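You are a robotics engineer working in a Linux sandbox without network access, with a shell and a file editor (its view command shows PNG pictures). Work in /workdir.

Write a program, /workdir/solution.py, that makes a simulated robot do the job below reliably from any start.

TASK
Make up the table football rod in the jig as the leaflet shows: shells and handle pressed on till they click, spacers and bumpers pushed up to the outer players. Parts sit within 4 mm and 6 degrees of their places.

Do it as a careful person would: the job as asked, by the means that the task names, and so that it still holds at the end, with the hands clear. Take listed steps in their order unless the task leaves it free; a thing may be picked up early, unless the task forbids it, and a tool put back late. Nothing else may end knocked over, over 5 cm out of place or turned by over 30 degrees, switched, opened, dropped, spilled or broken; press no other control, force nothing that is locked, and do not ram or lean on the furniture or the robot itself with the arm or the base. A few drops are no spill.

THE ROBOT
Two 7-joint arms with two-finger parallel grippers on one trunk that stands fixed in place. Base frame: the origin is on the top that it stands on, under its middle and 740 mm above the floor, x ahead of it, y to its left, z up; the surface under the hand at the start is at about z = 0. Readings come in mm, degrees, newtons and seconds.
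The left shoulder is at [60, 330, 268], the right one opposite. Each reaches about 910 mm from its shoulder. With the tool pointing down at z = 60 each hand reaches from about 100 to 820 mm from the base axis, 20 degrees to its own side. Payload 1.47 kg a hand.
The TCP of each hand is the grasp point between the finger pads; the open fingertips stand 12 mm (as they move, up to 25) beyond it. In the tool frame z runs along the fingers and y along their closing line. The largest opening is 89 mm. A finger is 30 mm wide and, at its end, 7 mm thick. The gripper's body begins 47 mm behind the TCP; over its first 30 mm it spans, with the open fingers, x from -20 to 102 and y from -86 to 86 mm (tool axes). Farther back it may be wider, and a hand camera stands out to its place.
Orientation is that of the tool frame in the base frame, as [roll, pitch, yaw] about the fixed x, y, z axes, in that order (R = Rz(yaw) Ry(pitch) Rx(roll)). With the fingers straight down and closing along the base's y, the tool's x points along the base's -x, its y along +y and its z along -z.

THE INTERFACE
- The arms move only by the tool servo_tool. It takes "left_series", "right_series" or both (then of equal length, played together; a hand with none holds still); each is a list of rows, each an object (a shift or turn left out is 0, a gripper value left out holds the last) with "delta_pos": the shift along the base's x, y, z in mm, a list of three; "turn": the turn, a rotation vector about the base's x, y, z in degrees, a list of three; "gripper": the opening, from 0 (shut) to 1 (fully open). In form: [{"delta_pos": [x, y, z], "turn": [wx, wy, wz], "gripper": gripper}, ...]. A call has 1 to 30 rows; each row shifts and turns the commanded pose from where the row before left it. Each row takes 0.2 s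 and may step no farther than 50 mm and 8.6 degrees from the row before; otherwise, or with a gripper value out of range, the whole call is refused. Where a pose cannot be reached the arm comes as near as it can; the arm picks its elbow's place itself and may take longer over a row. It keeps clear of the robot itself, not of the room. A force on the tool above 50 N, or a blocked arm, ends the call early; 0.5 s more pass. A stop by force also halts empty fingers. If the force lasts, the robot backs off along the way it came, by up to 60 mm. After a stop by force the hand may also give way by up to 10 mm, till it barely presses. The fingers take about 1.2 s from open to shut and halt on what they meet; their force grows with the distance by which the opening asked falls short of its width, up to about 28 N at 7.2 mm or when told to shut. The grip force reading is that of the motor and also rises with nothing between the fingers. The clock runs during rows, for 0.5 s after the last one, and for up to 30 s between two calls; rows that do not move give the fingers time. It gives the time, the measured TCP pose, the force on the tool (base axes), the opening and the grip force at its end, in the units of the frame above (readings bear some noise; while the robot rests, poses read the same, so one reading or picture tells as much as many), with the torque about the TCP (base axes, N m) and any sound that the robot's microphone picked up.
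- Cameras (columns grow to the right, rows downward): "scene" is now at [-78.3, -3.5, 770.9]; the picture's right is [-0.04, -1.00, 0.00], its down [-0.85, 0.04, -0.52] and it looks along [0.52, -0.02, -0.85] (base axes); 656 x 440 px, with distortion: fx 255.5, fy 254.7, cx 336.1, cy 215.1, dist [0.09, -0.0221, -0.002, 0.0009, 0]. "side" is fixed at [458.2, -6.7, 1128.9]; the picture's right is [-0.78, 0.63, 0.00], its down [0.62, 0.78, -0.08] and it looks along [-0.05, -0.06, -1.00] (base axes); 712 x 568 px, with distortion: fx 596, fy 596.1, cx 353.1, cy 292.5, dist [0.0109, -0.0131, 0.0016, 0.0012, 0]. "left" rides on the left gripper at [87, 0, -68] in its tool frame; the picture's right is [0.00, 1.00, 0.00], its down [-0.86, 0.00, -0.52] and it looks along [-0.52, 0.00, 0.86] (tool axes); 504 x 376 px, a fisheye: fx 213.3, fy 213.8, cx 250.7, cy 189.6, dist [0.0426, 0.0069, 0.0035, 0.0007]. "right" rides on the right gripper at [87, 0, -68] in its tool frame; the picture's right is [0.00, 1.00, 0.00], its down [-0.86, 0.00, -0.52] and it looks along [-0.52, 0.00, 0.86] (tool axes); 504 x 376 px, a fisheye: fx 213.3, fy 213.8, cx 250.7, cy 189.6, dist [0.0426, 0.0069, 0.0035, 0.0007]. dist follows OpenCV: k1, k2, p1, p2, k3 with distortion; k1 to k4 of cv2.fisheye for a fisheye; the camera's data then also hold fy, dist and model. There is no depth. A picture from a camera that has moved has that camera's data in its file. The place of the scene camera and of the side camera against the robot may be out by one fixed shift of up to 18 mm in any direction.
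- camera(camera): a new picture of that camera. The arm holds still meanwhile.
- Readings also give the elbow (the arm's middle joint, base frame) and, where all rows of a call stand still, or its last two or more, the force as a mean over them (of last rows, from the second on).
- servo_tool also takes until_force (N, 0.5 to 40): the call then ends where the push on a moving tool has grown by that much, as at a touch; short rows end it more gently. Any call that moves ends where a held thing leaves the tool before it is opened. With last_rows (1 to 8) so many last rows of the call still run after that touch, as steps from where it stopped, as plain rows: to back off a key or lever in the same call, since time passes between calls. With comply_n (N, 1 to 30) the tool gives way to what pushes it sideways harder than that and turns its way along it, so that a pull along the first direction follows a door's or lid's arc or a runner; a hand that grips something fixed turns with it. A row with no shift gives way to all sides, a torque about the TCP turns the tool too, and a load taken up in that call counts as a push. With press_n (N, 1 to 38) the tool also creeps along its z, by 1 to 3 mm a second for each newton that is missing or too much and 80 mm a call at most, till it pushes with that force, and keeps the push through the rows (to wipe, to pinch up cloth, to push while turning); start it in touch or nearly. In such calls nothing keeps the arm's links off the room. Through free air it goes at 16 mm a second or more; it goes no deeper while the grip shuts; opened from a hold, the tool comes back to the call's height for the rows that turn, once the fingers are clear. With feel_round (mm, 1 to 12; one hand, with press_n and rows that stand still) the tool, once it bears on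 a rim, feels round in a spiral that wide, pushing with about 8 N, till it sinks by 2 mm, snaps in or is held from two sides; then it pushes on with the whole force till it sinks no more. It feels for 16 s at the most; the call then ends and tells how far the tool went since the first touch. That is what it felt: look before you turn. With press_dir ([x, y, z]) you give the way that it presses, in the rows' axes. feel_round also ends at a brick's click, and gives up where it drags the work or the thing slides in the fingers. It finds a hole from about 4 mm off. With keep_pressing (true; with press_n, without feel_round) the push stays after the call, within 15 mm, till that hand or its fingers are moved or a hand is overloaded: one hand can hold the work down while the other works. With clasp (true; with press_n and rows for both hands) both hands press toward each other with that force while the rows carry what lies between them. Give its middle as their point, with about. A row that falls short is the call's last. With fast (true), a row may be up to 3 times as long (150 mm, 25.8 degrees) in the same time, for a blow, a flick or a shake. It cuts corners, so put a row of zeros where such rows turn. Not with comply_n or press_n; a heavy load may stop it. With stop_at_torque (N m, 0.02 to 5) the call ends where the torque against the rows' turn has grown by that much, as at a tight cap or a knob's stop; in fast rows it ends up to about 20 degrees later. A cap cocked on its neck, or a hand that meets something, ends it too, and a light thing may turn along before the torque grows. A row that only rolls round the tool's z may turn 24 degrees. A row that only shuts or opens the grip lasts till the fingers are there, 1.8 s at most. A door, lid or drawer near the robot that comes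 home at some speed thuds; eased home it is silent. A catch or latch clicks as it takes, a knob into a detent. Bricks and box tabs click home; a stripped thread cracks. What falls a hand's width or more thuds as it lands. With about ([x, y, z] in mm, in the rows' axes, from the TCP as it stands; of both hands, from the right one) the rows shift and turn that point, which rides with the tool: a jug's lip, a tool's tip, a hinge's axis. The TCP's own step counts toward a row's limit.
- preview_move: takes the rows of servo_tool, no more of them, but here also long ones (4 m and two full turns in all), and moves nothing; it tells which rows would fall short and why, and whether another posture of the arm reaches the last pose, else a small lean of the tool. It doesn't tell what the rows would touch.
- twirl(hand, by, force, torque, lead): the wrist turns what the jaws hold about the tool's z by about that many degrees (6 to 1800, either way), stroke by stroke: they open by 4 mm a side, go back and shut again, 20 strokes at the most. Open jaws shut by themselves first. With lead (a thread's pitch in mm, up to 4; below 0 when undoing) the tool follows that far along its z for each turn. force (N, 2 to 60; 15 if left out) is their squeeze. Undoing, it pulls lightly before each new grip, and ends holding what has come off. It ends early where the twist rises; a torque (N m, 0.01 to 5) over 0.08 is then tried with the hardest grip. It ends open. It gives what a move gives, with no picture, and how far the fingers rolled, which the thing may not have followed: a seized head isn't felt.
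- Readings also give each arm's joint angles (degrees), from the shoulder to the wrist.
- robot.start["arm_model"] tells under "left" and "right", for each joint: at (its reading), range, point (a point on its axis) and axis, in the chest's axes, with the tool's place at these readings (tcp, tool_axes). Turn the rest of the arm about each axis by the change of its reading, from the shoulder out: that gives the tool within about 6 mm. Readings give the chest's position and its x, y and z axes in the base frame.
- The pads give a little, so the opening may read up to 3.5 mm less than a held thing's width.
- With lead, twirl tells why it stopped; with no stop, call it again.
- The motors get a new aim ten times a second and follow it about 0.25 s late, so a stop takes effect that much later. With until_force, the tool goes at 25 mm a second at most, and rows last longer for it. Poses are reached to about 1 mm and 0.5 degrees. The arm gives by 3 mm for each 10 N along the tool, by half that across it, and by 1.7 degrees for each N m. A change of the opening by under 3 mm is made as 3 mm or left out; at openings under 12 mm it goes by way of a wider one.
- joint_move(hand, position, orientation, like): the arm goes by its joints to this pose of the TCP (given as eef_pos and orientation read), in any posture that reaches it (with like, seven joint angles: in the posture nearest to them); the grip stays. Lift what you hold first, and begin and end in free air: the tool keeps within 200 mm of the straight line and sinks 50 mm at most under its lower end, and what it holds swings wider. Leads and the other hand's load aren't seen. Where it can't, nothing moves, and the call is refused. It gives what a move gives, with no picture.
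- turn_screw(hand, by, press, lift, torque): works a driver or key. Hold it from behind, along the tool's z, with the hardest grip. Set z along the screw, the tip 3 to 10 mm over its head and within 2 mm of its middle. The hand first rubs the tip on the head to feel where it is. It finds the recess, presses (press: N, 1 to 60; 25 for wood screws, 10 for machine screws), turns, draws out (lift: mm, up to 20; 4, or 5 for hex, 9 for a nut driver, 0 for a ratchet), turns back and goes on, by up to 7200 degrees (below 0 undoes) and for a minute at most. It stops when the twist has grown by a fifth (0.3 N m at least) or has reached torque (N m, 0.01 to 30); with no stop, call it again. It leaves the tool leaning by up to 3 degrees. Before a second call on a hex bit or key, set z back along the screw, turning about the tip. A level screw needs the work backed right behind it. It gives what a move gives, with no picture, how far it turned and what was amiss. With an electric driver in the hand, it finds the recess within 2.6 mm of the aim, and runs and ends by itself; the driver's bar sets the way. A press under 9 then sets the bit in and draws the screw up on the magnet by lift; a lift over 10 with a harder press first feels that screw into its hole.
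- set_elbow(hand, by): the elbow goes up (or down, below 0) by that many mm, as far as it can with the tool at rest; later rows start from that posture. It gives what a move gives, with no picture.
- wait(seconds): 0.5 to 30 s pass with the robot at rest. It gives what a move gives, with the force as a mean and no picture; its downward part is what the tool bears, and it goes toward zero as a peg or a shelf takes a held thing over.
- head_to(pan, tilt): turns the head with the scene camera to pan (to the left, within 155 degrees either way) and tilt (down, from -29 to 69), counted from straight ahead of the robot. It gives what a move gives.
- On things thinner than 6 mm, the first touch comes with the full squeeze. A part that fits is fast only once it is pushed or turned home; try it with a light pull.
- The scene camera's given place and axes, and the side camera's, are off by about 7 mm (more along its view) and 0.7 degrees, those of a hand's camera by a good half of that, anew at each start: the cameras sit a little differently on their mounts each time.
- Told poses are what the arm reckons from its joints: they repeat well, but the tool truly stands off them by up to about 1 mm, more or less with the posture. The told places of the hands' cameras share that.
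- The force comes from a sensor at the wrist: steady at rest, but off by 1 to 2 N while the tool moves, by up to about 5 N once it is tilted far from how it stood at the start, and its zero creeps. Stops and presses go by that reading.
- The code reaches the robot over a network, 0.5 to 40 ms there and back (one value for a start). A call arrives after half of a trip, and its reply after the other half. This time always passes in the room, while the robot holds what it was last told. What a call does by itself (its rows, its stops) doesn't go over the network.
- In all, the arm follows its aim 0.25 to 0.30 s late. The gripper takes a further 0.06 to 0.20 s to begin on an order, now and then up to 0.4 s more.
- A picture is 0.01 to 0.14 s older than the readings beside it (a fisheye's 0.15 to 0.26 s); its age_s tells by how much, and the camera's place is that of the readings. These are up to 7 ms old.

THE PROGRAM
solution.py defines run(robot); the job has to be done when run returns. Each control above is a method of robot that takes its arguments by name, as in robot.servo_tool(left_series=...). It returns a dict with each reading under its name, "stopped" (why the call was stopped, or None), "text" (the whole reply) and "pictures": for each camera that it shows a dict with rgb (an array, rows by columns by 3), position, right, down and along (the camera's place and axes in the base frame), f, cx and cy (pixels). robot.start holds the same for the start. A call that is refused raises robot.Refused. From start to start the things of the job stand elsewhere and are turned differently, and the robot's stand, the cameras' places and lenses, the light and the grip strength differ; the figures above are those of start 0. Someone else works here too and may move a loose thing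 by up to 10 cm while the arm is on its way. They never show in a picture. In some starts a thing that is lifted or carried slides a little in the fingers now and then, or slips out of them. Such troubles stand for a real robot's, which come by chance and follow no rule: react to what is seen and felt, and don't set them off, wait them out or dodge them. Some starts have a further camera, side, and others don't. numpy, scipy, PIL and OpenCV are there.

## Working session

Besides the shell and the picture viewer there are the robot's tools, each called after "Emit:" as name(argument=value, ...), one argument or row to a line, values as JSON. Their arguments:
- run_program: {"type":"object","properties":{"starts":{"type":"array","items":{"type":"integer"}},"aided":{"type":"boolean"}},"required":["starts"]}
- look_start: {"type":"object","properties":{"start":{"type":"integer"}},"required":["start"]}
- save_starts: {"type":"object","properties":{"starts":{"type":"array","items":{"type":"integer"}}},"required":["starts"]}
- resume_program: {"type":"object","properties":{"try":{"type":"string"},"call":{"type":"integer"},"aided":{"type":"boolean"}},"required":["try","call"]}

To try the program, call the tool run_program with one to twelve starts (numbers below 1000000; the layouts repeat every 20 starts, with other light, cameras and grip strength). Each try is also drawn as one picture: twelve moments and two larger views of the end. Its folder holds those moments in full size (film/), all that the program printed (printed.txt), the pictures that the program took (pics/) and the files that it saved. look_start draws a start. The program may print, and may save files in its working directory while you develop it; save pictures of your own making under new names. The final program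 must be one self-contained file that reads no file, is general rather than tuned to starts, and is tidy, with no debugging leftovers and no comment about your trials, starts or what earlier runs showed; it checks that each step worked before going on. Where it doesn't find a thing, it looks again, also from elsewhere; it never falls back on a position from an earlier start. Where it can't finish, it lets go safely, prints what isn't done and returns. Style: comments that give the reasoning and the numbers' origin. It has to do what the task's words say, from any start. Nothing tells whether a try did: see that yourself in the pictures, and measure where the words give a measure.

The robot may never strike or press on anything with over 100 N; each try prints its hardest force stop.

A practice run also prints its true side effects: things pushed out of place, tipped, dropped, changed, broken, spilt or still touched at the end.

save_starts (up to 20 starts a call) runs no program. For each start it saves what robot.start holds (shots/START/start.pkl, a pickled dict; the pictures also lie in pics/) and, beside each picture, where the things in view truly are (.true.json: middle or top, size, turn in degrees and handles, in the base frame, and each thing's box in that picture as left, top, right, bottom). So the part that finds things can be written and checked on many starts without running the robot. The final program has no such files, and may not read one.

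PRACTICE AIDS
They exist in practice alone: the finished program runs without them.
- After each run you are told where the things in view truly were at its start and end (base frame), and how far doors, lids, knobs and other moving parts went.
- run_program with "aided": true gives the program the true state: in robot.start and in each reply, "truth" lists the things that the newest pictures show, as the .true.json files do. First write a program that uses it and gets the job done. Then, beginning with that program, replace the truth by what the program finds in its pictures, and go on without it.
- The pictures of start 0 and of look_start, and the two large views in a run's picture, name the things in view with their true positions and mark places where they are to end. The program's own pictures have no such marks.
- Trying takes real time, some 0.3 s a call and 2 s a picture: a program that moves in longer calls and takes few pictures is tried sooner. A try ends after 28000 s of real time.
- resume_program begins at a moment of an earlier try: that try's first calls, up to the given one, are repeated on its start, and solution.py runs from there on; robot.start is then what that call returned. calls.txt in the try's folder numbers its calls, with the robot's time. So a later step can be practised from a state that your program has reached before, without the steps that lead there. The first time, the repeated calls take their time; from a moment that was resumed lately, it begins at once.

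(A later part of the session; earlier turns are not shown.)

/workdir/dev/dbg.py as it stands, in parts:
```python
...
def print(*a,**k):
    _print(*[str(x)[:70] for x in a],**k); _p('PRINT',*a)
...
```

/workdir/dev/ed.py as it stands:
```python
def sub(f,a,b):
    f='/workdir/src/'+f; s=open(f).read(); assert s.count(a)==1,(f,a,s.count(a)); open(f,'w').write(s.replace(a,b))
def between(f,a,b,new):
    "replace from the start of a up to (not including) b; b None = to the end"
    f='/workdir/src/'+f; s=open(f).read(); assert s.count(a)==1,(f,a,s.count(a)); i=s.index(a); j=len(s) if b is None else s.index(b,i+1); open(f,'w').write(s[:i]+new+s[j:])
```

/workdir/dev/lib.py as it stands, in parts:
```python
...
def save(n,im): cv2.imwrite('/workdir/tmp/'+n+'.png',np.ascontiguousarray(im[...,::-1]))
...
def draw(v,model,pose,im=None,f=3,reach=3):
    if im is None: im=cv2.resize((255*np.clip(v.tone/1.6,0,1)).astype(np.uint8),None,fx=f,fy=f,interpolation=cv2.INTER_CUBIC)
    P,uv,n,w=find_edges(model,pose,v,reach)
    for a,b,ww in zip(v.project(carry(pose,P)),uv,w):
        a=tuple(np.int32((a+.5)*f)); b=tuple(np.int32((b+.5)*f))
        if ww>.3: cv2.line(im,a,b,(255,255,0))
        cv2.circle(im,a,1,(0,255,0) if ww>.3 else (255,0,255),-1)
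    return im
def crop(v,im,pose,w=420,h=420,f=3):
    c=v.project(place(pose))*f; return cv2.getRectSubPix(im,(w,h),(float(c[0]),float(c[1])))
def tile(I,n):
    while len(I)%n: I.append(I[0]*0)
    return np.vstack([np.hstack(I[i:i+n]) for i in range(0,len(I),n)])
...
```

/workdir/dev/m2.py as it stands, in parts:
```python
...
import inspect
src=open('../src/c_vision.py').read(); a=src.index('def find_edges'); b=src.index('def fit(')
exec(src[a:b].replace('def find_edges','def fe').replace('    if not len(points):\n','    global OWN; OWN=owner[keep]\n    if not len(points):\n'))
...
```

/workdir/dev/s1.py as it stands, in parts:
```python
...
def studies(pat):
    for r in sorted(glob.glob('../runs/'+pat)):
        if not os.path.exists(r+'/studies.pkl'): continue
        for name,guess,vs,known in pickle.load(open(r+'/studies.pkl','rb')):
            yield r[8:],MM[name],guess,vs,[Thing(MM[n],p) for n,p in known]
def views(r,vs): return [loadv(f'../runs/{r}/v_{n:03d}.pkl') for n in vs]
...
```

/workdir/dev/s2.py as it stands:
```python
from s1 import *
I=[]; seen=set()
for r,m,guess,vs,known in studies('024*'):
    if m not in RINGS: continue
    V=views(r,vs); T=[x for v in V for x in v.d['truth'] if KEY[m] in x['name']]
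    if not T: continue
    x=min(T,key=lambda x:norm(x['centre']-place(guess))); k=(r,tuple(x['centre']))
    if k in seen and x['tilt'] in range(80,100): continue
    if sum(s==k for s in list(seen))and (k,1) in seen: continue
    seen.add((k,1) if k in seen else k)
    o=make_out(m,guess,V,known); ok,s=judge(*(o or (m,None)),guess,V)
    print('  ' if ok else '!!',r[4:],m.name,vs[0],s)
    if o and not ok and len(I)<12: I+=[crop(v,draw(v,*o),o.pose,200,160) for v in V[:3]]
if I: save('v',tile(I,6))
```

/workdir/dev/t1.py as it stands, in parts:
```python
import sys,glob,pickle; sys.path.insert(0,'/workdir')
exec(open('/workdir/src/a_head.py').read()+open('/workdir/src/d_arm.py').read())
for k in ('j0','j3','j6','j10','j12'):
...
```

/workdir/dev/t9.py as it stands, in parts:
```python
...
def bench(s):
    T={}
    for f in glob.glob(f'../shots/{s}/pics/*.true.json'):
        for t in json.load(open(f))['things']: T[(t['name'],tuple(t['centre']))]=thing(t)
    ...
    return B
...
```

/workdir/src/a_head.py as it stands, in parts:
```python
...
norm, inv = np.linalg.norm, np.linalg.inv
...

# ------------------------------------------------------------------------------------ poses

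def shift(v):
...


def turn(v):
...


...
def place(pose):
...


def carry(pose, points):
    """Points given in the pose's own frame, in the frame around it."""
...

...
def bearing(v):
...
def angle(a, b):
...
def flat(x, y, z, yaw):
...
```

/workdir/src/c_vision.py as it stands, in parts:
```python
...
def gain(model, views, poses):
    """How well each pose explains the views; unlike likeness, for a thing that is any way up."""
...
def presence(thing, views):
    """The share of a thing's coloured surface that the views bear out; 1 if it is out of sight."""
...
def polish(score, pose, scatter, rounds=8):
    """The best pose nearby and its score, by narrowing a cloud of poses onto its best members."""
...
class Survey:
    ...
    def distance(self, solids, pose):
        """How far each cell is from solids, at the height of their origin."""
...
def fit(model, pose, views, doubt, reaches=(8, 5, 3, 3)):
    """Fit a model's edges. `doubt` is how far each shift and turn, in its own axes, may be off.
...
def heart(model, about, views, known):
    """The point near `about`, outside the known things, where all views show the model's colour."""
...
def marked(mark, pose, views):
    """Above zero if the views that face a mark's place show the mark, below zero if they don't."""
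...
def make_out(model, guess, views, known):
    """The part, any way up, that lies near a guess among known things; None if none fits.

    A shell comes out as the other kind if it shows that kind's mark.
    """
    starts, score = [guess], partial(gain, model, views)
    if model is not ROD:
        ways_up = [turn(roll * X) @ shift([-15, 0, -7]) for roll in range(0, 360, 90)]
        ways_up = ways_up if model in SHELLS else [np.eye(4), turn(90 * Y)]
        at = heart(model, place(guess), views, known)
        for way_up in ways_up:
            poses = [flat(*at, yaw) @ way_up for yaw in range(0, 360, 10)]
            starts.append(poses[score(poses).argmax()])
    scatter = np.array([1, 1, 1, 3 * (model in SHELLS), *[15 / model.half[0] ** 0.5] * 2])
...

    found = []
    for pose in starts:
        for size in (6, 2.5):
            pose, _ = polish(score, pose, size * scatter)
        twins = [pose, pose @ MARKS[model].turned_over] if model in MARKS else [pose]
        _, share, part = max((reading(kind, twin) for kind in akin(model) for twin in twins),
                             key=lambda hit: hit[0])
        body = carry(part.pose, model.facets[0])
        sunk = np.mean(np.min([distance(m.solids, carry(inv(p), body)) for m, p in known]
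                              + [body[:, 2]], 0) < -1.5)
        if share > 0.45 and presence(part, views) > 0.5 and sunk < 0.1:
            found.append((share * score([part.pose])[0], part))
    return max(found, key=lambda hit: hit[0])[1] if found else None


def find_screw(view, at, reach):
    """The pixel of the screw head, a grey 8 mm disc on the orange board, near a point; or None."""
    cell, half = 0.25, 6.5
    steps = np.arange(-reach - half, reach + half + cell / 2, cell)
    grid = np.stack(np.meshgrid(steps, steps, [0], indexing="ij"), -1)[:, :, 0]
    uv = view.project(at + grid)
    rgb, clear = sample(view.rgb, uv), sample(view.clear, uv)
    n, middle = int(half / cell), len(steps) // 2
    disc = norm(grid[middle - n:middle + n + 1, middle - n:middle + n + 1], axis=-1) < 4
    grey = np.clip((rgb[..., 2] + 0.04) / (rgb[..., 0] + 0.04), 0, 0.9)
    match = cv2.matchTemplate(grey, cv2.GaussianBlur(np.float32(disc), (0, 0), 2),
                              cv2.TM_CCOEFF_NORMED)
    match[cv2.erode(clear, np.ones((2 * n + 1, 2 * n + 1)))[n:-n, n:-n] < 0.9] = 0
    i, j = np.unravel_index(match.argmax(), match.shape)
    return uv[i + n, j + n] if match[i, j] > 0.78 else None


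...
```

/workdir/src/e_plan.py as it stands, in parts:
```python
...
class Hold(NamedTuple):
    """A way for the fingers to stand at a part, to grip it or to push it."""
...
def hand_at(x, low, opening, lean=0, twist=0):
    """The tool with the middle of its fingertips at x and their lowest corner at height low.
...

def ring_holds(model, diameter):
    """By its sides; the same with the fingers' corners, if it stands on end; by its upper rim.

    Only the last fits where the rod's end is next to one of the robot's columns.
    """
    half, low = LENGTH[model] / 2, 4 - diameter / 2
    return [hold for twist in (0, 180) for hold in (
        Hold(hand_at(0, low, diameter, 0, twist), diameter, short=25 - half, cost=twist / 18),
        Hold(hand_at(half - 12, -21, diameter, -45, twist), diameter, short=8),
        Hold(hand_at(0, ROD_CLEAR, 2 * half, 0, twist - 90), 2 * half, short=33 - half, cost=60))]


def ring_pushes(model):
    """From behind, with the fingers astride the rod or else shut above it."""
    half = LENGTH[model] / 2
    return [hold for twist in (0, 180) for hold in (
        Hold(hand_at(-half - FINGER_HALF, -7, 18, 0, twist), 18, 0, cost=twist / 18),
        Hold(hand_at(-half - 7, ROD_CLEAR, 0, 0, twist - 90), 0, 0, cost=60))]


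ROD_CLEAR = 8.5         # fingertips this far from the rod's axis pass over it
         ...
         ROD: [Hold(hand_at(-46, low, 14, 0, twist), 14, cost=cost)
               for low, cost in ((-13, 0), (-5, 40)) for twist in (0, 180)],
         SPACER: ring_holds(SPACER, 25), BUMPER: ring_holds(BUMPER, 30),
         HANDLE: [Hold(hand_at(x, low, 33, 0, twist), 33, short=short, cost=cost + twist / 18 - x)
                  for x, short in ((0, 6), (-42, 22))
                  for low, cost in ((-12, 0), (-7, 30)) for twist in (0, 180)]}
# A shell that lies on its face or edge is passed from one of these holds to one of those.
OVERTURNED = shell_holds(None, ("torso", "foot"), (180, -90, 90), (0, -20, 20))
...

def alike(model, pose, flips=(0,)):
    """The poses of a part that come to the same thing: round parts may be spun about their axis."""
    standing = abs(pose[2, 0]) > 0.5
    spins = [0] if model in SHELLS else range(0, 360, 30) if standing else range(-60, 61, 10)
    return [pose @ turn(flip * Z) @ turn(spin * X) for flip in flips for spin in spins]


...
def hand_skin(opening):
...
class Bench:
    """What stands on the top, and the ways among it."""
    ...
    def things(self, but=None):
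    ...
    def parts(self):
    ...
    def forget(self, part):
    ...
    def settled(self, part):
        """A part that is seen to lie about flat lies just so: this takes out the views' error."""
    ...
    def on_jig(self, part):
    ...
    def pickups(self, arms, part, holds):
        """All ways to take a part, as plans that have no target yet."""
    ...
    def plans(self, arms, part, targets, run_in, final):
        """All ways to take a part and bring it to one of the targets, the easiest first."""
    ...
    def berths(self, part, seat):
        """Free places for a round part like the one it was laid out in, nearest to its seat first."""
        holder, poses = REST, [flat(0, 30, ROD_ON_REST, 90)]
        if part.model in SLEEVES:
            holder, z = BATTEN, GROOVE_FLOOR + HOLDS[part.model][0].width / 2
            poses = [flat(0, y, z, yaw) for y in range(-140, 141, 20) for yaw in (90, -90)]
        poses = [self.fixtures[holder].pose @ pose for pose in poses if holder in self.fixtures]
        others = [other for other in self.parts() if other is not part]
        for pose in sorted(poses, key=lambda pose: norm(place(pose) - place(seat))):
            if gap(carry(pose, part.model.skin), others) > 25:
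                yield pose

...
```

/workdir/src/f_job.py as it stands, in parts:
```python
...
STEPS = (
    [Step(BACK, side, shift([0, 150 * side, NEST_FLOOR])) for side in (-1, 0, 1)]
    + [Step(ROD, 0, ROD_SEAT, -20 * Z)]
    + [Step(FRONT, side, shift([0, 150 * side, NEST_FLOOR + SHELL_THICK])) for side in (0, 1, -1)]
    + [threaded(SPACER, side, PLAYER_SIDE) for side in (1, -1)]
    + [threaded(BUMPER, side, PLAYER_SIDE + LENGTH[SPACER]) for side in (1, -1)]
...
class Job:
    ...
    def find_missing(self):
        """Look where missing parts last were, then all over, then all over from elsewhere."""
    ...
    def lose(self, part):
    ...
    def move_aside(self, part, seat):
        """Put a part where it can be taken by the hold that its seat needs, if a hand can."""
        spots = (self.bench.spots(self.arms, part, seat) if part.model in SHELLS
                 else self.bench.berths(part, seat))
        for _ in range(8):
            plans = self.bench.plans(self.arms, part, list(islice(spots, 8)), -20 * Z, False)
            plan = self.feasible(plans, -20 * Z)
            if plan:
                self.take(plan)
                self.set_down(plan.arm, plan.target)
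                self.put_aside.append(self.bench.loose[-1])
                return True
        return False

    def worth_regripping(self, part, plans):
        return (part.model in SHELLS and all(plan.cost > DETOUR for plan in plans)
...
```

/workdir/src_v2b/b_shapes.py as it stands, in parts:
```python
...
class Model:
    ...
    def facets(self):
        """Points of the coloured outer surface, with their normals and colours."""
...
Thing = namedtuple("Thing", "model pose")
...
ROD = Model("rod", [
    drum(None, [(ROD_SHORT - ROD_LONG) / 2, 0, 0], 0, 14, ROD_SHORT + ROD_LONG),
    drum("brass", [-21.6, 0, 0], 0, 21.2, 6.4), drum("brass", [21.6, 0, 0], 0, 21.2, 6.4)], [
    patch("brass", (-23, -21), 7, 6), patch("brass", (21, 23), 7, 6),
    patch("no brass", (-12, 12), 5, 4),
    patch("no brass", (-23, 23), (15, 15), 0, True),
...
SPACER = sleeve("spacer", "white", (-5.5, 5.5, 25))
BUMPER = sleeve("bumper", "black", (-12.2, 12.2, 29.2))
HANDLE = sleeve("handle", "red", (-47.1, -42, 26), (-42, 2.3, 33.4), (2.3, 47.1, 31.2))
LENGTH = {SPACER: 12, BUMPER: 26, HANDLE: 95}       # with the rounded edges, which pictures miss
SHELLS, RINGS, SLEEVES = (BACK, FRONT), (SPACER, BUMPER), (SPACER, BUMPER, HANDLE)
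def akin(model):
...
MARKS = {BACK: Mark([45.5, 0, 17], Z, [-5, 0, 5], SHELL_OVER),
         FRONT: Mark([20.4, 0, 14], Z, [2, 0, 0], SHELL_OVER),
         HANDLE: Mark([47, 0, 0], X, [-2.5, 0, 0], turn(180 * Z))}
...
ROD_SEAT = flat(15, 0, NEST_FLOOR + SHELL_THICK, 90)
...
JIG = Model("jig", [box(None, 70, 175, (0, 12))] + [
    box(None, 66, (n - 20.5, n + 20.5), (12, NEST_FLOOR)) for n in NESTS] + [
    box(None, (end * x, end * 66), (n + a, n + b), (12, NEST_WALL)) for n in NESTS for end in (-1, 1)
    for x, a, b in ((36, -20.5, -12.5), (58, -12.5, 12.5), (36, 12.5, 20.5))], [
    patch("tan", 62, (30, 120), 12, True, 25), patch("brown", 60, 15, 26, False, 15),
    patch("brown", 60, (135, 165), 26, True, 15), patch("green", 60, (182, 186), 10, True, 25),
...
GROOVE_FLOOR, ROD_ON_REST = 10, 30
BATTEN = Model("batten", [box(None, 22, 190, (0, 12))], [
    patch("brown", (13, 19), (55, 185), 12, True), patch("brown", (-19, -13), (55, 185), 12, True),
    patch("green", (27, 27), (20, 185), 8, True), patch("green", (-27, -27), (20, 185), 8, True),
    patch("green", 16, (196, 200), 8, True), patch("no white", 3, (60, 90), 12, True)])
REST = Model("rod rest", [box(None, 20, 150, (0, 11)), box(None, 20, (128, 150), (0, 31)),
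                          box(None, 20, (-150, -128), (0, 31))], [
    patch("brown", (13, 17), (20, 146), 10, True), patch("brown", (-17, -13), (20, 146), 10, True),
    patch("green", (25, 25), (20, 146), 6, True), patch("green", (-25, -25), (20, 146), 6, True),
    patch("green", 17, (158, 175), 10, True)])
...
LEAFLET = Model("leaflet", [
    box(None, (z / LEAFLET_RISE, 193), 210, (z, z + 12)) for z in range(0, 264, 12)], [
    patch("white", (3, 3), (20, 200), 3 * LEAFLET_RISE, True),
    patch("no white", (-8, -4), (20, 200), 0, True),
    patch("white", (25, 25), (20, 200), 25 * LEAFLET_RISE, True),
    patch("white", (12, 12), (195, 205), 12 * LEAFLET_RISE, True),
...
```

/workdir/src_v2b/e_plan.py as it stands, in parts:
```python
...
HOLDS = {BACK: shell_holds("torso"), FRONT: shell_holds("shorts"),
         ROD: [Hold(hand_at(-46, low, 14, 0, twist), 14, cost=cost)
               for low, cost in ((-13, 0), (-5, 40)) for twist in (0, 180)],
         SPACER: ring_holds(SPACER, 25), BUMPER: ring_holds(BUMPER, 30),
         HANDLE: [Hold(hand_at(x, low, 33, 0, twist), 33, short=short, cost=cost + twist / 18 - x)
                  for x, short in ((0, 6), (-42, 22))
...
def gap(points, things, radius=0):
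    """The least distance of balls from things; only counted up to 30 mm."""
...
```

View /workdir/tmp/v.png

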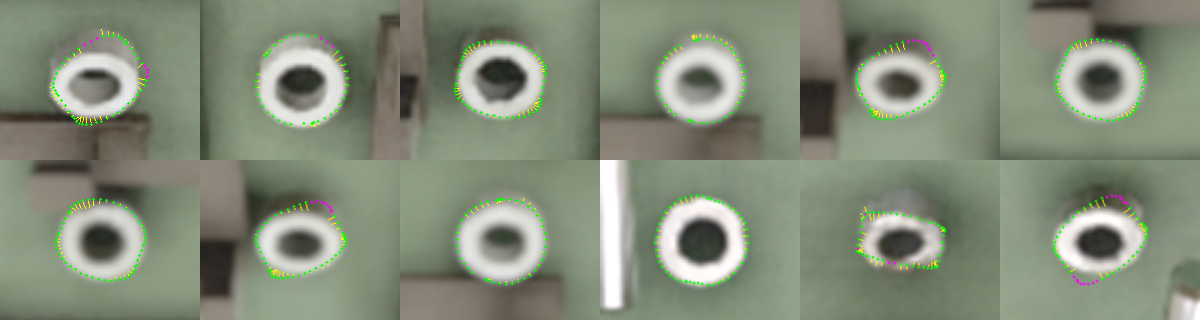

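```bash
cd /workdir; for r in runs/027_start{40,57,76}; do echo -n "$r: "; grep -E "TAKE|left the tool|Setback: (a|the jaws|the .* slid)" $r/log.txt | grep -v "PRINT Setback: stopped" | sed -E 's/.*TAKE [a-z]+ (..).*/\1/; s/.*left the tool.*/SLIP/; s/.*does not lie where.*/MOVED/; s/.*jaws shut.*/MISS/; s/.*slid too.*/SLID/; s/.*not to be found.*/NF/' | head -30 | tr '\n' ' '; echo; done; cd dev; cat > _e.py <<'E'
from ed import *
between('c_vision.py','    starts, score = [guess], partial','        body = carry(part.pose, model.facets','''    score = partial(gain, model, views)
    free = np.array([1, 1, 1, 3 * (model in SHELLS), *[15 / model.half[0] ** 0.5] * 2])
    starts = [(guess, free, 1)]         # a pose, how freely it may change, and how likely it is

    def start(way_up, freedom, odds):
        poses = [flat(x, y, 0, yaw) @ way_up for yaw in range(0, 360, 10)]
        starts.append((poses[score(poses).argmax()], freedom, odds))

    def reading(kind, pose, freedom):
        pose, share = fit(kind, pose, views, 2 * freedom, (10, 6, 4, 3, 3))
        evidence = 3 * marked(MARKS[kind], pose, views) if kind in MARKS else 0
        return share + evidence + 0.3 * (kind is model), share, Thing(kind, pose)

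    x, y, z = heart(model, place(guess), views, known)
    if model in SHELLS:
        for roll in range(0, 360, 90):
            start(shift(z * Z) @ turn(roll * X) @ shift([-15, 0, -7]), free, 1)
    if model in SLEEVES:
        for pitch in (0, 90):
            start(shift(z * Z) @ turn(pitch * Y), free, 1)
    if model in RINGS:      # its outline tells little of its tilt, so resting on the top is favoured
        start(shift(model.half[2] * Z), free * [1, 1, 0, 0, 0, 1], 1.5)
        start(shift(LENGTH[model] / 2 * Z) @ turn(90 * Y), free * [0, 1, 1, 0, 0, 0], 1.5)

    found = []
    for pose, freedom, odds in starts:
        for size in (6, 2.5):
            pose, _ = polish(score, pose, size * freedom)
        twins = [pose, pose @ MARKS[model].turned_over] if model in MARKS else [pose]
        _, share, part = max((reading(kind, twin, freedom) for kind in akin(model) for twin in twins),
                             key=lambda hit: hit[0])
''')
sub('c_vision.py','found.append((share * score','found.append((odds * share * score')
E
python3 _e.py; python3 s2.py | grep -v NONE
```

```text
runs/027_start40: ba ba ba ro fr fr SLIP fr fr SLIP fr sp sp bu bu ha 
runs/027_start57: ba ba SLIP ba SLIP ba ba ba fr ro fr fr fr sp sp SLIP sp bu bu ha 
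runs/027_start76: ba SLIP ba ba ba ba fr fr ro fr fr fr sp sp bu bu bu ha 
   start20 bumper 72 err [0.4 0.3 0. ] dtilt 0 true [ 308. -387.   13.] t0
   start20 bumper 83 err [-0.1  0.1  0. ] dtilt 0 true [ 309. -388.   13.] t0
   start22 spacer 75 err [-0.5  0.6 -0.5] dtilt 0 true [ -15. -542.   13.] t90
   start22 bumper 81 err [ 0.4 -0.3 -0.1] dtilt 1 true [427.  70.  25.] t89
   start23 spacer 79 err [-0.8  0.3  0. ] dtilt 0 true [346. 100.   6.] t180
   start23 spacer 104 err [-0.3 -0.1  0. ] dtilt 0 true [347.  98.   6.] t180
   start23 spacer 107 err [-0.4  0.   0. ] dtilt 0 true [347.  98.   6.] t180
   start23 spacer 118 err [-0.1  0.1  0. ] dtilt 0 true [351.  99.   6.] t180
   start23 spacer 121 err [-0.2  0.2  0. ] dtilt 0 true [351.  99.   6.] t180
!! start25 spacer 71 err [-0.9  1.1  3.8] dtilt 36 true [ 228. -376.    6.] t180
   start27 spacer 66 err [-0.2  0.7  0.6] dtilt 5 true [419.   6.  22.] t90
   start27 bumper 76 err [0.3 0.2 0.2] dtilt 3 true [ 388. -325.   23.] t99
   start29 spacer 65 err [-0.   0.7  0. ] dtilt 0 true [ 331. -486.    6.] t0
   start29 bumper 71 err [ 0.7  0.6 -0.6] dtilt 0 true [480. -29.  25.] t90
   start30 bumper 60 err [-0.5 -0.2 -0.1] dtilt 1 true [ 445. -306.   22.] t87
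!! start30 bumper 63 err [-0.9  0.1 -2. ] dtilt 90 true [365. -40.  15.] t90
   start32 spacer 62 err [-0.4  0.9  1.2] dtilt 5 true [ 460. -119.   22.] t90
   start32 bumper 70 err [ 0.6  0.1 -0.4] dtilt 0 true [ 458. -170.   25.] t90
   start33 spacer 61 err [-0.3  0.2  0.3] dtilt 3 true [440. 146.  22.] t90
   start33 bumper 69 err [0.3 0.1 0.3] dtilt 0 true [253. 254.  19.] t135
```

```bash
cd /workdir/dev; cat > s3.py <<'E'
from s1 import *
import lib
I=[]; F=lib.fit
for r,m,guess,vs,known in studies('024*'):
    if (r[-2:],vs[0]) not in (('25',71),('30',63),('23',118)): continue
    V=views(r,vs); R=[]
    def f(*a,**k):
        o=F(*a,**k); R.append(o[0]); print(r,place(o[0]),'tilt %.0f share %.2f pres %.2f gain %.0f'%(angle(o[0][:3,0],Z),o[1],presence(Thing(m,o[0]),V),gain(m,V,[o[0]])[0])); return o
    lib.fit=f; make_out(m,guess,V,known)
    if r[-2:]!='23': I+=[crop(v,draw(v,m,p),p,200,160) for p in R[3:] for v in V[:3]]
save('v',tile(I,6))
E
python3 s3.py
```

```text
024_start23 [350.27  99.12   9.76] tilt 149 share 0.80 pres 0.77 gain 71
024_start23 [350.31  99.1    9.72] tilt 30 share 0.79 pres 0.76 gain 70
024_start23 [350.33  99.13   9.77] tilt 149 share 0.80 pres 0.76 gain 69
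024_start23 [351.16  99.28  12.5 ] tilt 90 share 0.60 pres 0.71 gain 52
024_start23 [350.93  99.15   6.  ] tilt 180 share 0.75 pres 0.74 gain 72
024_start25 [ 227.08 -374.91    9.83] tilt 36 share 0.74 pres 0.67 gain 47
024_start25 [ 206.54 -336.14   49.95] tilt 83 share 0.42 pres 0.82 gain 67
024_start25 [ 206.73 -335.86   50.09] tilt 84 share 0.41 pres 0.80 gain 65
024_start25 [ 199.88 -325.78   12.5 ] tilt 90 share 0.31 pres 0.50 gain 18
024_start25 [ 193.85 -325.47    6.  ] tilt 180 share 0.17 pres 0.45 gain 9
024_start30 [363.84 -40.7   11.25] tilt 103 share 0.67 pres 0.95 gain 130
024_start30 [363.84 -40.7   11.34] tilt 103 share 0.66 pres 0.95 gain 130
024_start30 [364.83 -40.53  14.91] tilt 172 share 0.63 pres 0.92 gain 127
024_start30 [364.35 -40.7   14.6 ] tilt 90 share 0.53 pres 0.94 gain 128
024_start30 [364.15 -39.91  13.  ] tilt 180 share 0.54 pres 0.93 gain 132
```

View /workdir/tmp/v.png

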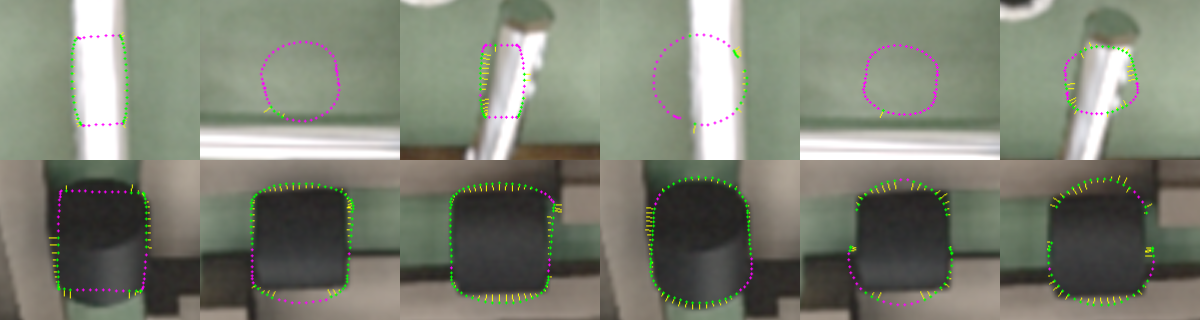

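```bash
cd /workdir/dev; cat > _e.py <<'E'
from ed import *
between('c_vision.py','    score = partial(gain, model, views)\n','def find_screw','''    def reading(kind, pose, doubt):
        pose, share = fit(kind, pose, views, doubt, (10, 6, 4, 3, 3))
        evidence = 3 * marked(MARKS[kind], pose, views) if kind in MARKS else 0
        return share + evidence + 0.3 * (kind is model), share, Thing(kind, pose)

    def consider(pose, doubt, odds=1):
        twins = [pose, pose @ MARKS[model].turned_over] if model in MARKS else [pose]
        _, share, part = best(reading(kind, twin, doubt) for kind in akin(model) for twin in twins)
        body = carry(part.pose, model.facets[0])
        sunk = np.mean(np.min([distance(m.solids, carry(inv(p), body)) for m, p in known]
                              + [body[:, 2]], 0) < -1.5)
        if share > 0.45 and presence(part, views) > 0.5 and sunk < 0.1:
            found.append((odds * share * score([part.pose])[0], part))

    found, starts, score = [], [guess], partial(gain, model, views)
    if model is not ROD:
        ways_up = [turn(roll * X) @ shift([-15, 0, -7]) for roll in range(0, 360, 90)]
        at = heart(model, place(guess), views, known)
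        for way_up in ways_up if model in SHELLS else [np.eye(4), turn(90 * Y)]:
            poses = [flat(*at, yaw) @ way_up for yaw in range(0, 360, 10)]
            starts.append(poses[score(poses).argmax()])
    scatter = np.array([1, 1, 1, 3 * (model in SHELLS), *[15 / model.half[0] ** 0.5] * 2])
    for pose in starts:
        for size in (6, 2.5):
            pose, _ = polish(score, pose, size * scatter)
        consider(pose, 2 * scatter)
    if found and model in RINGS:    # a ring's outline tells little of its tilt: favour lying still
        x, y, _ = place(best(found)[1].pose)
        consider(shift([x, y, LENGTH[model] / 2]) @ turn(90 * Y), [0, 2, 2, 0, 0, 0], 1.5)
        for yaw in range(0, 180, 20):
            consider(flat(x, y, model.half[2], yaw), [2, 2, 0, 0, 0, 10], 1.5)
    return best(found)[1] if found else None


''')
sub('a_head.py','''# ------------------------------------------------------------------------------------ poses
''','''def best(choices):
    """The tuple whose first member is the greatest."""
    return max(choices, key=lambda choice: choice[0])


# ------------------------------------------------------------------------------------ poses
''')
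E
python3 _e.py; python3 s2.py | grep -v NONE | cut -c1-90
```

```text
   start20 bumper 72 err [0.4 0.3 0. ] dtilt 0 true [ 308. -387.   13.] t0
   start20 bumper 83 err [-0.1  0.1  0. ] dtilt 0 true [ 309. -388.   13.] t0
   start22 spacer 75 err [-0.8  0.6 -0.5] dtilt 0 true [ -15. -542.   13.] t90
   start22 bumper 81 err [ 0.4 -0.3 -0.1] dtilt 1 true [427.  70.  25.] t89
   start23 spacer 79 err [-0.8  0.3  0. ] dtilt 0 true [346. 100.   6.] t180
   start23 spacer 104 err [-0.3 -0.1  0. ] dtilt 0 true [347.  98.   6.] t180
   start23 spacer 107 err [-0.4  0.   0. ] dtilt 0 true [347.  98.   6.] t180
   start23 spacer 118 err [-0.1  0.2  0. ] dtilt 0 true [351.  99.   6.] t180
   start23 spacer 121 err [-0.2  0.2  0. ] dtilt 0 true [351.  99.   6.] t180
   start25 spacer 71 err [-0.7  0.7  0. ] dtilt 0 true [ 228. -376.    6.] t180
   start27 spacer 66 err [-0.2  0.7  0.6] dtilt 5 true [419.   6.  22.] t90
   start27 bumper 76 err [0.3 0.2 0.2] dtilt 3 true [ 388. -325.   23.] t99
   start29 spacer 65 err [-0.   0.7  0. ] dtilt 0 true [ 331. -486.    6.] t0
   start29 bumper 71 err [ 0.7  0.6 -0.6] dtilt 0 true [480. -29.  25.] t90
   start30 bumper 60 err [-0.5 -0.2 -0.1] dtilt 1 true [ 445. -306.   22.] t87
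   start30 bumper 63 err [-0.2 -1.  -0.4] dtilt 0 true [365. -40.  15.] t90
   start32 spacer 62 err [-0.4  0.9  1.2] dtilt 5 true [ 460. -119.   22.] t90
   start32 bumper 70 err [ 0.6  0.1 -0.4] dtilt 0 true [ 458. -170.   25.] t90
   start33 spacer 61 err [-0.3  0.2  0.3] dtilt 3 true [440. 146.  22.] t90
   start33 bumper 69 err [0.3 0.1 0.3] dtilt 0 true [253. 254.  19.] t135
```

```bash
cd /workdir/dev; cat > r1.py <<'E'
# planner on fallen sleeves
from t9 import *
from multiprocessing import Pool
def one(k):
    rng=np.random.default_rng(k); s=int(rng.integers(20)); B=bench(s); i=7+k%5; st=STEPS[i]; m=st.model
    B.loose=[t for t in B.loose if t.model in SLEEVES]
    for x in STEPS[:i]:
        B.placed[x]=Thing(x.model,B.jig@x.seat)
        if x.model in SLEEVES: B.forget(max((t for t in B.loose if t.model is x.model),key=lambda t:t.pose[1,3]))
    old=max((t for t in B.loose if t.model is m),key=lambda t:t.pose[1,3]); B.forget(old)
    stand=m in RINGS and rng.random()<.5
    while 1:
        x,y=place(old.pose)[:2]+rng.normal(size=2)*[40,50]
        p=flat(x,y,LENGTH[m]/2,0)@turn(90*Y) if stand else flat(x,y,HOLDS[m][0].width/2,90+rng.normal()*(20 if m is HANDLE else 45))
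        if 0<gap(carry(p,m.skin),B.things())<(6 if rng.random()<.7 else 99): break
    part=Thing(m,p); B.loose.append(part)
    how=solve(B,part,st)
    g=lambda f:round(gap(carry(p,m.skin),[B.fixtures[f]]))
    return how,'L%d %s%s leaf %d batten %d rest %d'%(s,m.name[:2],' stand' if stand else ' yaw%d'%bearing(p[:3,0]),-carry(inv(B.fixtures[LEAFLET].pose),place(p))[0],g(BATTEN),g(REST))
def solve(B,part,st):
    if B.plans(arms,part,[B.jig@st.seat],st.run_in,True): return 'direct'
    if B.plans(arms,part,list(islice(B.berths(part,B.jig@st.seat),4)),-20*Z,False): return 'berth'
    return 'nopick' if not next(B.pickups(arms,part,HOLDS[part.model]),None) else 'noplace'
if __name__=='__main__':
    with Pool(2) as P: O=P.map(one,range(int(sys.argv[1])))
    import collections; print(collections.Counter((o[1].split()[1]+('S' if 'stand' in o[1] else ''),o[0]) for o in O).most_common())
    for k,o in enumerate(O):
        if o[0][:2]=='no': print(k,*o)
E
time python3 r1.py 100
```

```text
[(('bu', 'direct'), 23), (('sp', 'direct'), 16), (('spS', 'direct'), 15), (('ha', 'nopick'), 12), (('buS', 'direct'), 7), (('ha', 'direct'), 6), (('buS', 'noplace'), 4), (('spS', 'nopick'), 4), (('buS', 'nopick'), 4), (('sp', 'nopick'), 3), (('spS', 'noplace'), 2), (('bu', 'nopick'), 2), (('ha', 'berth'), 2)]
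1 nopick L9 sp yaw131 leaf 29 batten 2 rest 30
2 noplace L16 bu stand leaf 20 batten 30 rest 30
3 noplace L16 bu stand leaf 143 batten 30 rest 28
4 nopick L14 ha yaw90 leaf 95 batten 0 rest 7
6 noplace L8 sp stand leaf 76 batten 2 rest 30
10 noplace L15 sp stand leaf 156 batten 9 rest 0
11 nopick L2 sp stand leaf 8 batten 2 rest 30
20 nopick L17 sp stand leaf 97 batten 3 rest 15
22 noplace L15 bu stand leaf 59 batten 23 rest 30
26 nopick L17 sp stand leaf 29 batten 13 rest 30
27 nopick L0 bu stand leaf 16 batten 3 rest 30
29 nopick L18 ha yaw80 leaf 38 batten 3 rest 30
34 nopick L1 ha yaw86 leaf 18 batten 10 rest 30
36 nopick L7 sp stand leaf 44 batten 11 rest 30
39 nopick L19 ha yaw98 leaf 119 batten 0 rest 1
42 nopick L1 bu stand leaf 31 batten 0 rest 30
49 nopick L0 ha yaw89 leaf 20 batten 2 rest 30
54 nopick L6 ha yaw89 leaf 37 batten 3 rest 30
58 nopick L10 bu yaw74 leaf -9 batten 30 rest 30
67 nopick L15 bu stand leaf 77 batten 2 rest 30
69 nopick L1 ha yaw83 leaf 125 batten 7 rest 3
73 noplace L16 bu stand leaf 124 batten 30 rest 30
74 nopick L3 ha yaw97 leaf 23 batten 7 rest 30
79 nopick L2 ha yaw79 leaf 100 batten 1 rest 6
82 nopick L14 bu yaw62 leaf 20 batten 3 rest 30
84 nopick L13 ha yaw78 leaf 45 batten 2 rest 30
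89 nopick L17 ha yaw93 leaf 36 batten 4 rest 30
91 nopick L14 sp yaw116 leaf 101 batten 16 rest 14
94 nopick L0 ha yaw95 leaf 18 batten 0 rest 30
96 nopick L16 sp yaw102 leaf 43 batten 4 rest 30
97 nopick L2 bu stand leaf 15 batten 7 rest 30
real	1m22.572s
user	2m42.755s
sys	0m0.147s
```

```bash
cd /workdir/dev; cat > _e.py <<'E'
from ed import *
sub('e_plan.py','''# A shell that lies on its face or edge''','''# A round part that has rolled against something is first fetched out with the very fingertips.
CRAMPED = {model: [Hold(hand_at(x, low - 15 * abs(np.sin(np.radians(lean))), width, lean, twist),
                        width, 6, cost=80 + 5 * low, final=False)
                   for low in (-6, -3) for lean in leans for twist in (0, 180)]
           for model, x, width, leans in (
               (ROD, -46, 14, [0]), (HANDLE, -5, 33, [0, -25, 25]),
               (SPACER, 0, 25, [0, -30, -45, -60]), (BUMPER, 0, 30, [0, -30, -45, -60]))}
for m in CRAMPED: HOLDS[m] = HOLDS[m] + CRAMPED[m]
# A shell that lies on its face or edge''')
E
python3 _e.py; sed -i 's/st.seat),4))/st.seat),24))/' r1.py; time python3 r1.py 100
```

```text
[(('bu', 'direct'), 23), (('sp', 'direct'), 16), (('spS', 'direct'), 15), (('ha', 'berth'), 11), (('buS', 'noplace'), 8), (('buS', 'direct'), 7), (('ha', 'direct'), 6), (('spS', 'nopick'), 4), (('ha', 'nopick'), 3), (('spS', 'noplace'), 2), (('sp', 'nopick'), 1), (('bu', 'berth'), 1), (('bu', 'nopick'), 1), (('sp', 'berth'), 1), (('sp', 'noplace'), 1)]
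1 nopick L9 sp yaw131 leaf 29 batten 2 rest 30
2 noplace L16 bu stand leaf 20 batten 30 rest 30
3 noplace L16 bu stand leaf 143 batten 30 rest 28
6 noplace L8 sp stand leaf 76 batten 2 rest 30
10 noplace L15 sp stand leaf 156 batten 9 rest 0
11 nopick L2 sp stand leaf 8 batten 2 rest 30
20 nopick L17 sp stand leaf 97 batten 3 rest 15
22 noplace L15 bu stand leaf 59 batten 23 rest 30
26 nopick L17 sp stand leaf 29 batten 13 rest 30
27 noplace L0 bu stand leaf 16 batten 3 rest 30
34 nopick L1 ha yaw86 leaf 18 batten 10 rest 30
36 nopick L7 sp stand leaf 44 batten 11 rest 30
42 noplace L1 bu stand leaf 31 batten 0 rest 30
49 nopick L0 ha yaw89 leaf 20 batten 2 rest 30
67 noplace L15 bu stand leaf 77 batten 2 rest 30
73 noplace L16 bu stand leaf 124 batten 30 rest 30
82 nopick L14 bu yaw62 leaf 20 batten 3 rest 30
94 nopick L0 ha yaw95 leaf 18 batten 0 rest 30
96 noplace L16 sp yaw102 leaf 43 batten 4 rest 30
97 noplace L2 bu stand leaf 15 batten 7 rest 30
real	4m0.744s
user	7m29.344s
sys	0m0.135s
```

```bash
cd /workdir/dev; cat > _e.py <<'E'
from ed import *
between('e_plan.py','# A round part that has rolled against','# A shell that lies on its face or edge','')
between('e_plan.py','def ring_holds','def ring_pushes','''def pinches(x, low, width, leans):
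    """With the very fingertips: only to fetch a round part out that has rolled against something."""
    return [Hold(hand_at(x, low, width, lean, twist), width, 6, cost=70, final=False)
            for lean in leans for twist in (0, 180)]


def ring_holds(model, diameter):
    """By its sides; the same with the fingers' corners, if it stands on end; by its upper rim.

    Only the last fits where the rod's end is next to one of the robot's columns.
    """
    half, low = LENGTH[model] / 2, 4 - diameter / 2
    return [hold for twist in (0, 180) for hold in (
        Hold(hand_at(0, low, diameter, 0, twist), diameter, short=25 - half, cost=twist / 18),
        Hold(hand_at(half - 12, -21, diameter, -45, twist), diameter, short=8),
        Hold(hand_at(0, ROD_CLEAR, 2 * half, 0, twist - 90), 2 * half, short=33 - half, cost=60))
    ] + pinches(0, -4, diameter, [0]) + pinches(half - 9, -18, diameter, [-60])


''')
sub('e_plan.py','''for low, cost in ((-12, 0), (-7, 30)) for twist in (0, 180)]}''','''for low, cost in ((-12, 0), (-7, 30)) for twist in (0, 180)]
         + pinches(0, -3, 33, [0])}''')
sub('e_plan.py','''            holder, z = BATTEN, GROOVE_FLOOR + HOLDS[part.model][0].width / 2
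            poses = [flat(0, y, z, yaw) for y in range(-140, 141, 20) for yaw in (90, -90)]
''','''            # Fingers that hold a ring aslant meet the batten first, and let it fall the last bit.
            z = GROOVE_FLOOR + HOLDS[part.model][0].width / 2 + 12 * standing(part.pose)
            holder = BATTEN
            poses = [flat(0, y, z, yaw) for y in range(-140, 141, 20) for yaw in (90, -90)]
''')
sub('e_plan.py','''def alike(model''','''def standing(pose):
    return abs(pose[2, 0]) > 0.5


def alike(model''')
sub('e_plan.py','''    standing = abs(pose[2, 0]) > 0.5
    spins = [0] if model in SHELLS else range(0, 360, 30) if standing else''','''    spins = [0] if model in SHELLS else range(0, 360, 15) if standing(pose) else''')
E
python3 _e.py; time python3 r1.py 100
```

```text
[(('bu', 'direct'), 23), (('sp', 'direct'), 16), (('spS', 'direct'), 15), (('ha', 'berth'), 11), (('buS', 'direct'), 7), (('buS', 'berth'), 6), (('ha', 'direct'), 6), (('spS', 'noplace'), 3), (('ha', 'nopick'), 3), (('sp', 'nopick'), 2), (('spS', 'nopick'), 2), (('buS', 'nopick'), 2), (('spS', 'berth'), 1), (('bu', 'berth'), 1), (('bu', 'nopick'), 1), (('sp', 'berth'), 1)]
1 nopick L9 sp yaw131 leaf 29 batten 2 rest 30
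6 noplace L8 sp stand leaf 76 batten 2 rest 30
10 noplace L15 sp stand leaf 156 batten 9 rest 0
11 nopick L2 sp stand leaf 8 batten 2 rest 30
20 nopick L17 sp stand leaf 97 batten 3 rest 15
27 nopick L0 bu stand leaf 16 batten 3 rest 30
34 nopick L1 ha yaw86 leaf 18 batten 10 rest 30
36 noplace L7 sp stand leaf 44 batten 11 rest 30
42 nopick L1 bu stand leaf 31 batten 0 rest 30
49 nopick L0 ha yaw89 leaf 20 batten 2 rest 30
82 nopick L14 bu yaw62 leaf 20 batten 3 rest 30
94 nopick L0 ha yaw95 leaf 18 batten 0 rest 30
96 nopick L16 sp yaw102 leaf 43 batten 4 rest 30
real	2m51.214s
user	5m7.027s
sys	0m0.112s
```

```bash
cd /workdir/dev; cat > _e.py <<'E'
from ed import *
sub('f_job.py','''                self.put_aside.append(self.bench.loose[-1])
''','''                self.put_aside.append(self.bench.loose[-1])
                if part.model not in SHELLS:        # it may have rolled
                    self.lose(self.bench.loose[-1])
                    self.find_missing()
''')
E
python3 _e.py; cat > r2.py <<'E'
from t9 import *
from s1 import studies,views
for r,m,guess,vs,known in studies('024_start30'):
    if m is ROD and vs[0] in (38,72):
        B=Bench(); B.jig=[t.pose for t in known if t.model is JIG][0]; B.fixtures={t.model:t for t in known if t.model in (BATTEN,REST,LEAFLET)}; B.loose=[t for t in known if t.model in HOLDS]
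        part=B.settled(make_out(m,guess,views(r,vs),known)); B.loose.append(part); print(part.pose[:3].round(2))
        P=list(B.pickups(arms,part,HOLDS[ROD])); b=list(B.berths(part,B.jig@ROD_SEAT))
        print('on jig',B.on_jig(part),'pickups',len(P),'berths',len(b),'plans',len(B.plans(arms,part,b,-20*Z,False)),len(B.plans(arms,part,[B.jig@ROD_SEAT],-20*Z,True)))
        for h in HOLDS[ROD][::2]:
            tips=carry(part.pose@h.tool,hand_skin(28)); print([(t.model.name,round(gap(tips,[t]),1)) for t in B.things(part) if gap(tips,[t])<5])
        q=B.fixtures[REST].pose@flat(0,30,30,90); print(place(q),[(t.model.name,round(gap(carry(q,ROD.skin),[t]))) for t in B.parts() if gap(carry(q,ROD.skin),[t])<30])
E
python3 r2.py
```

```text
[[ -0.    -1.    -0.   204.41]
 [  1.    -0.     0.01 -91.82]
 [ -0.01   0.     1.    36.94]]
on jig True pickups 79 berths 0 plans 0 736
[]
[]
[ 330.46 -127.79   30.  ] [('front shell', 11)]
[[  0.47  -0.88   0.04 325.87]
 [  0.88   0.47   0.08  24.67]
 [ -0.09   0.     1.    27.12]]
on jig True pickups 0 berths 0 plans 0 0
[('rod rest', np.float64(-9.4))]
[('rod rest', np.float64(-5.5))]
[ 335.17 -129.26   30.  ] [('front shell', 11), ('handle', 9), ('bumper', 8), ('rod', -6)]
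```

```bash
cd /workdir/dev; cat > _e.py <<'E'
from ed import *
sub('e_plan.py','''for low, cost in ((-13, 0), (-5, 40)) for twist in (0, 180)],''','''for low, cost in ((-13, 0), (-5, 40)) for twist in (0, 180)]
         + pinches(0, -4, 14, [0]) + pinches(-85, -4, 14, [0]),''')
sub('e_plan.py','others) > 25:','others) > (8 if part.model is ROD else 25):')
E
python3 _e.py; sed -i 's/def pinches(x, low, width, leans)/def pinches(x, low, width, lean=0)/; s/            for lean in leans for twist in (0, 180)\]/            for twist in (0, 180)]/; s/, \[0\])/)/g; s/diameter, \[-60\])/diameter, -60)/' ../src/e_plan.py; grep -n "pinches" ../src/e_plan.py; python3 r2.py | grep "on jig"; cd ..; ./mk.sh dev/drop.py
```

```text
46:def pinches(x, low, width, lean=0):
62:    ] + pinches(0, -4, diameter) + pinches(half - 9, -18, diameter, -60)
80:         + pinches(0, -4, 14) + pinches(-85, -4, 14),
85:         + pinches(0, -3, 33)}
on jig True pickups 113 berths 1 plans 589 736
on jig True pickups 64 berths 1 plans 331 0
```

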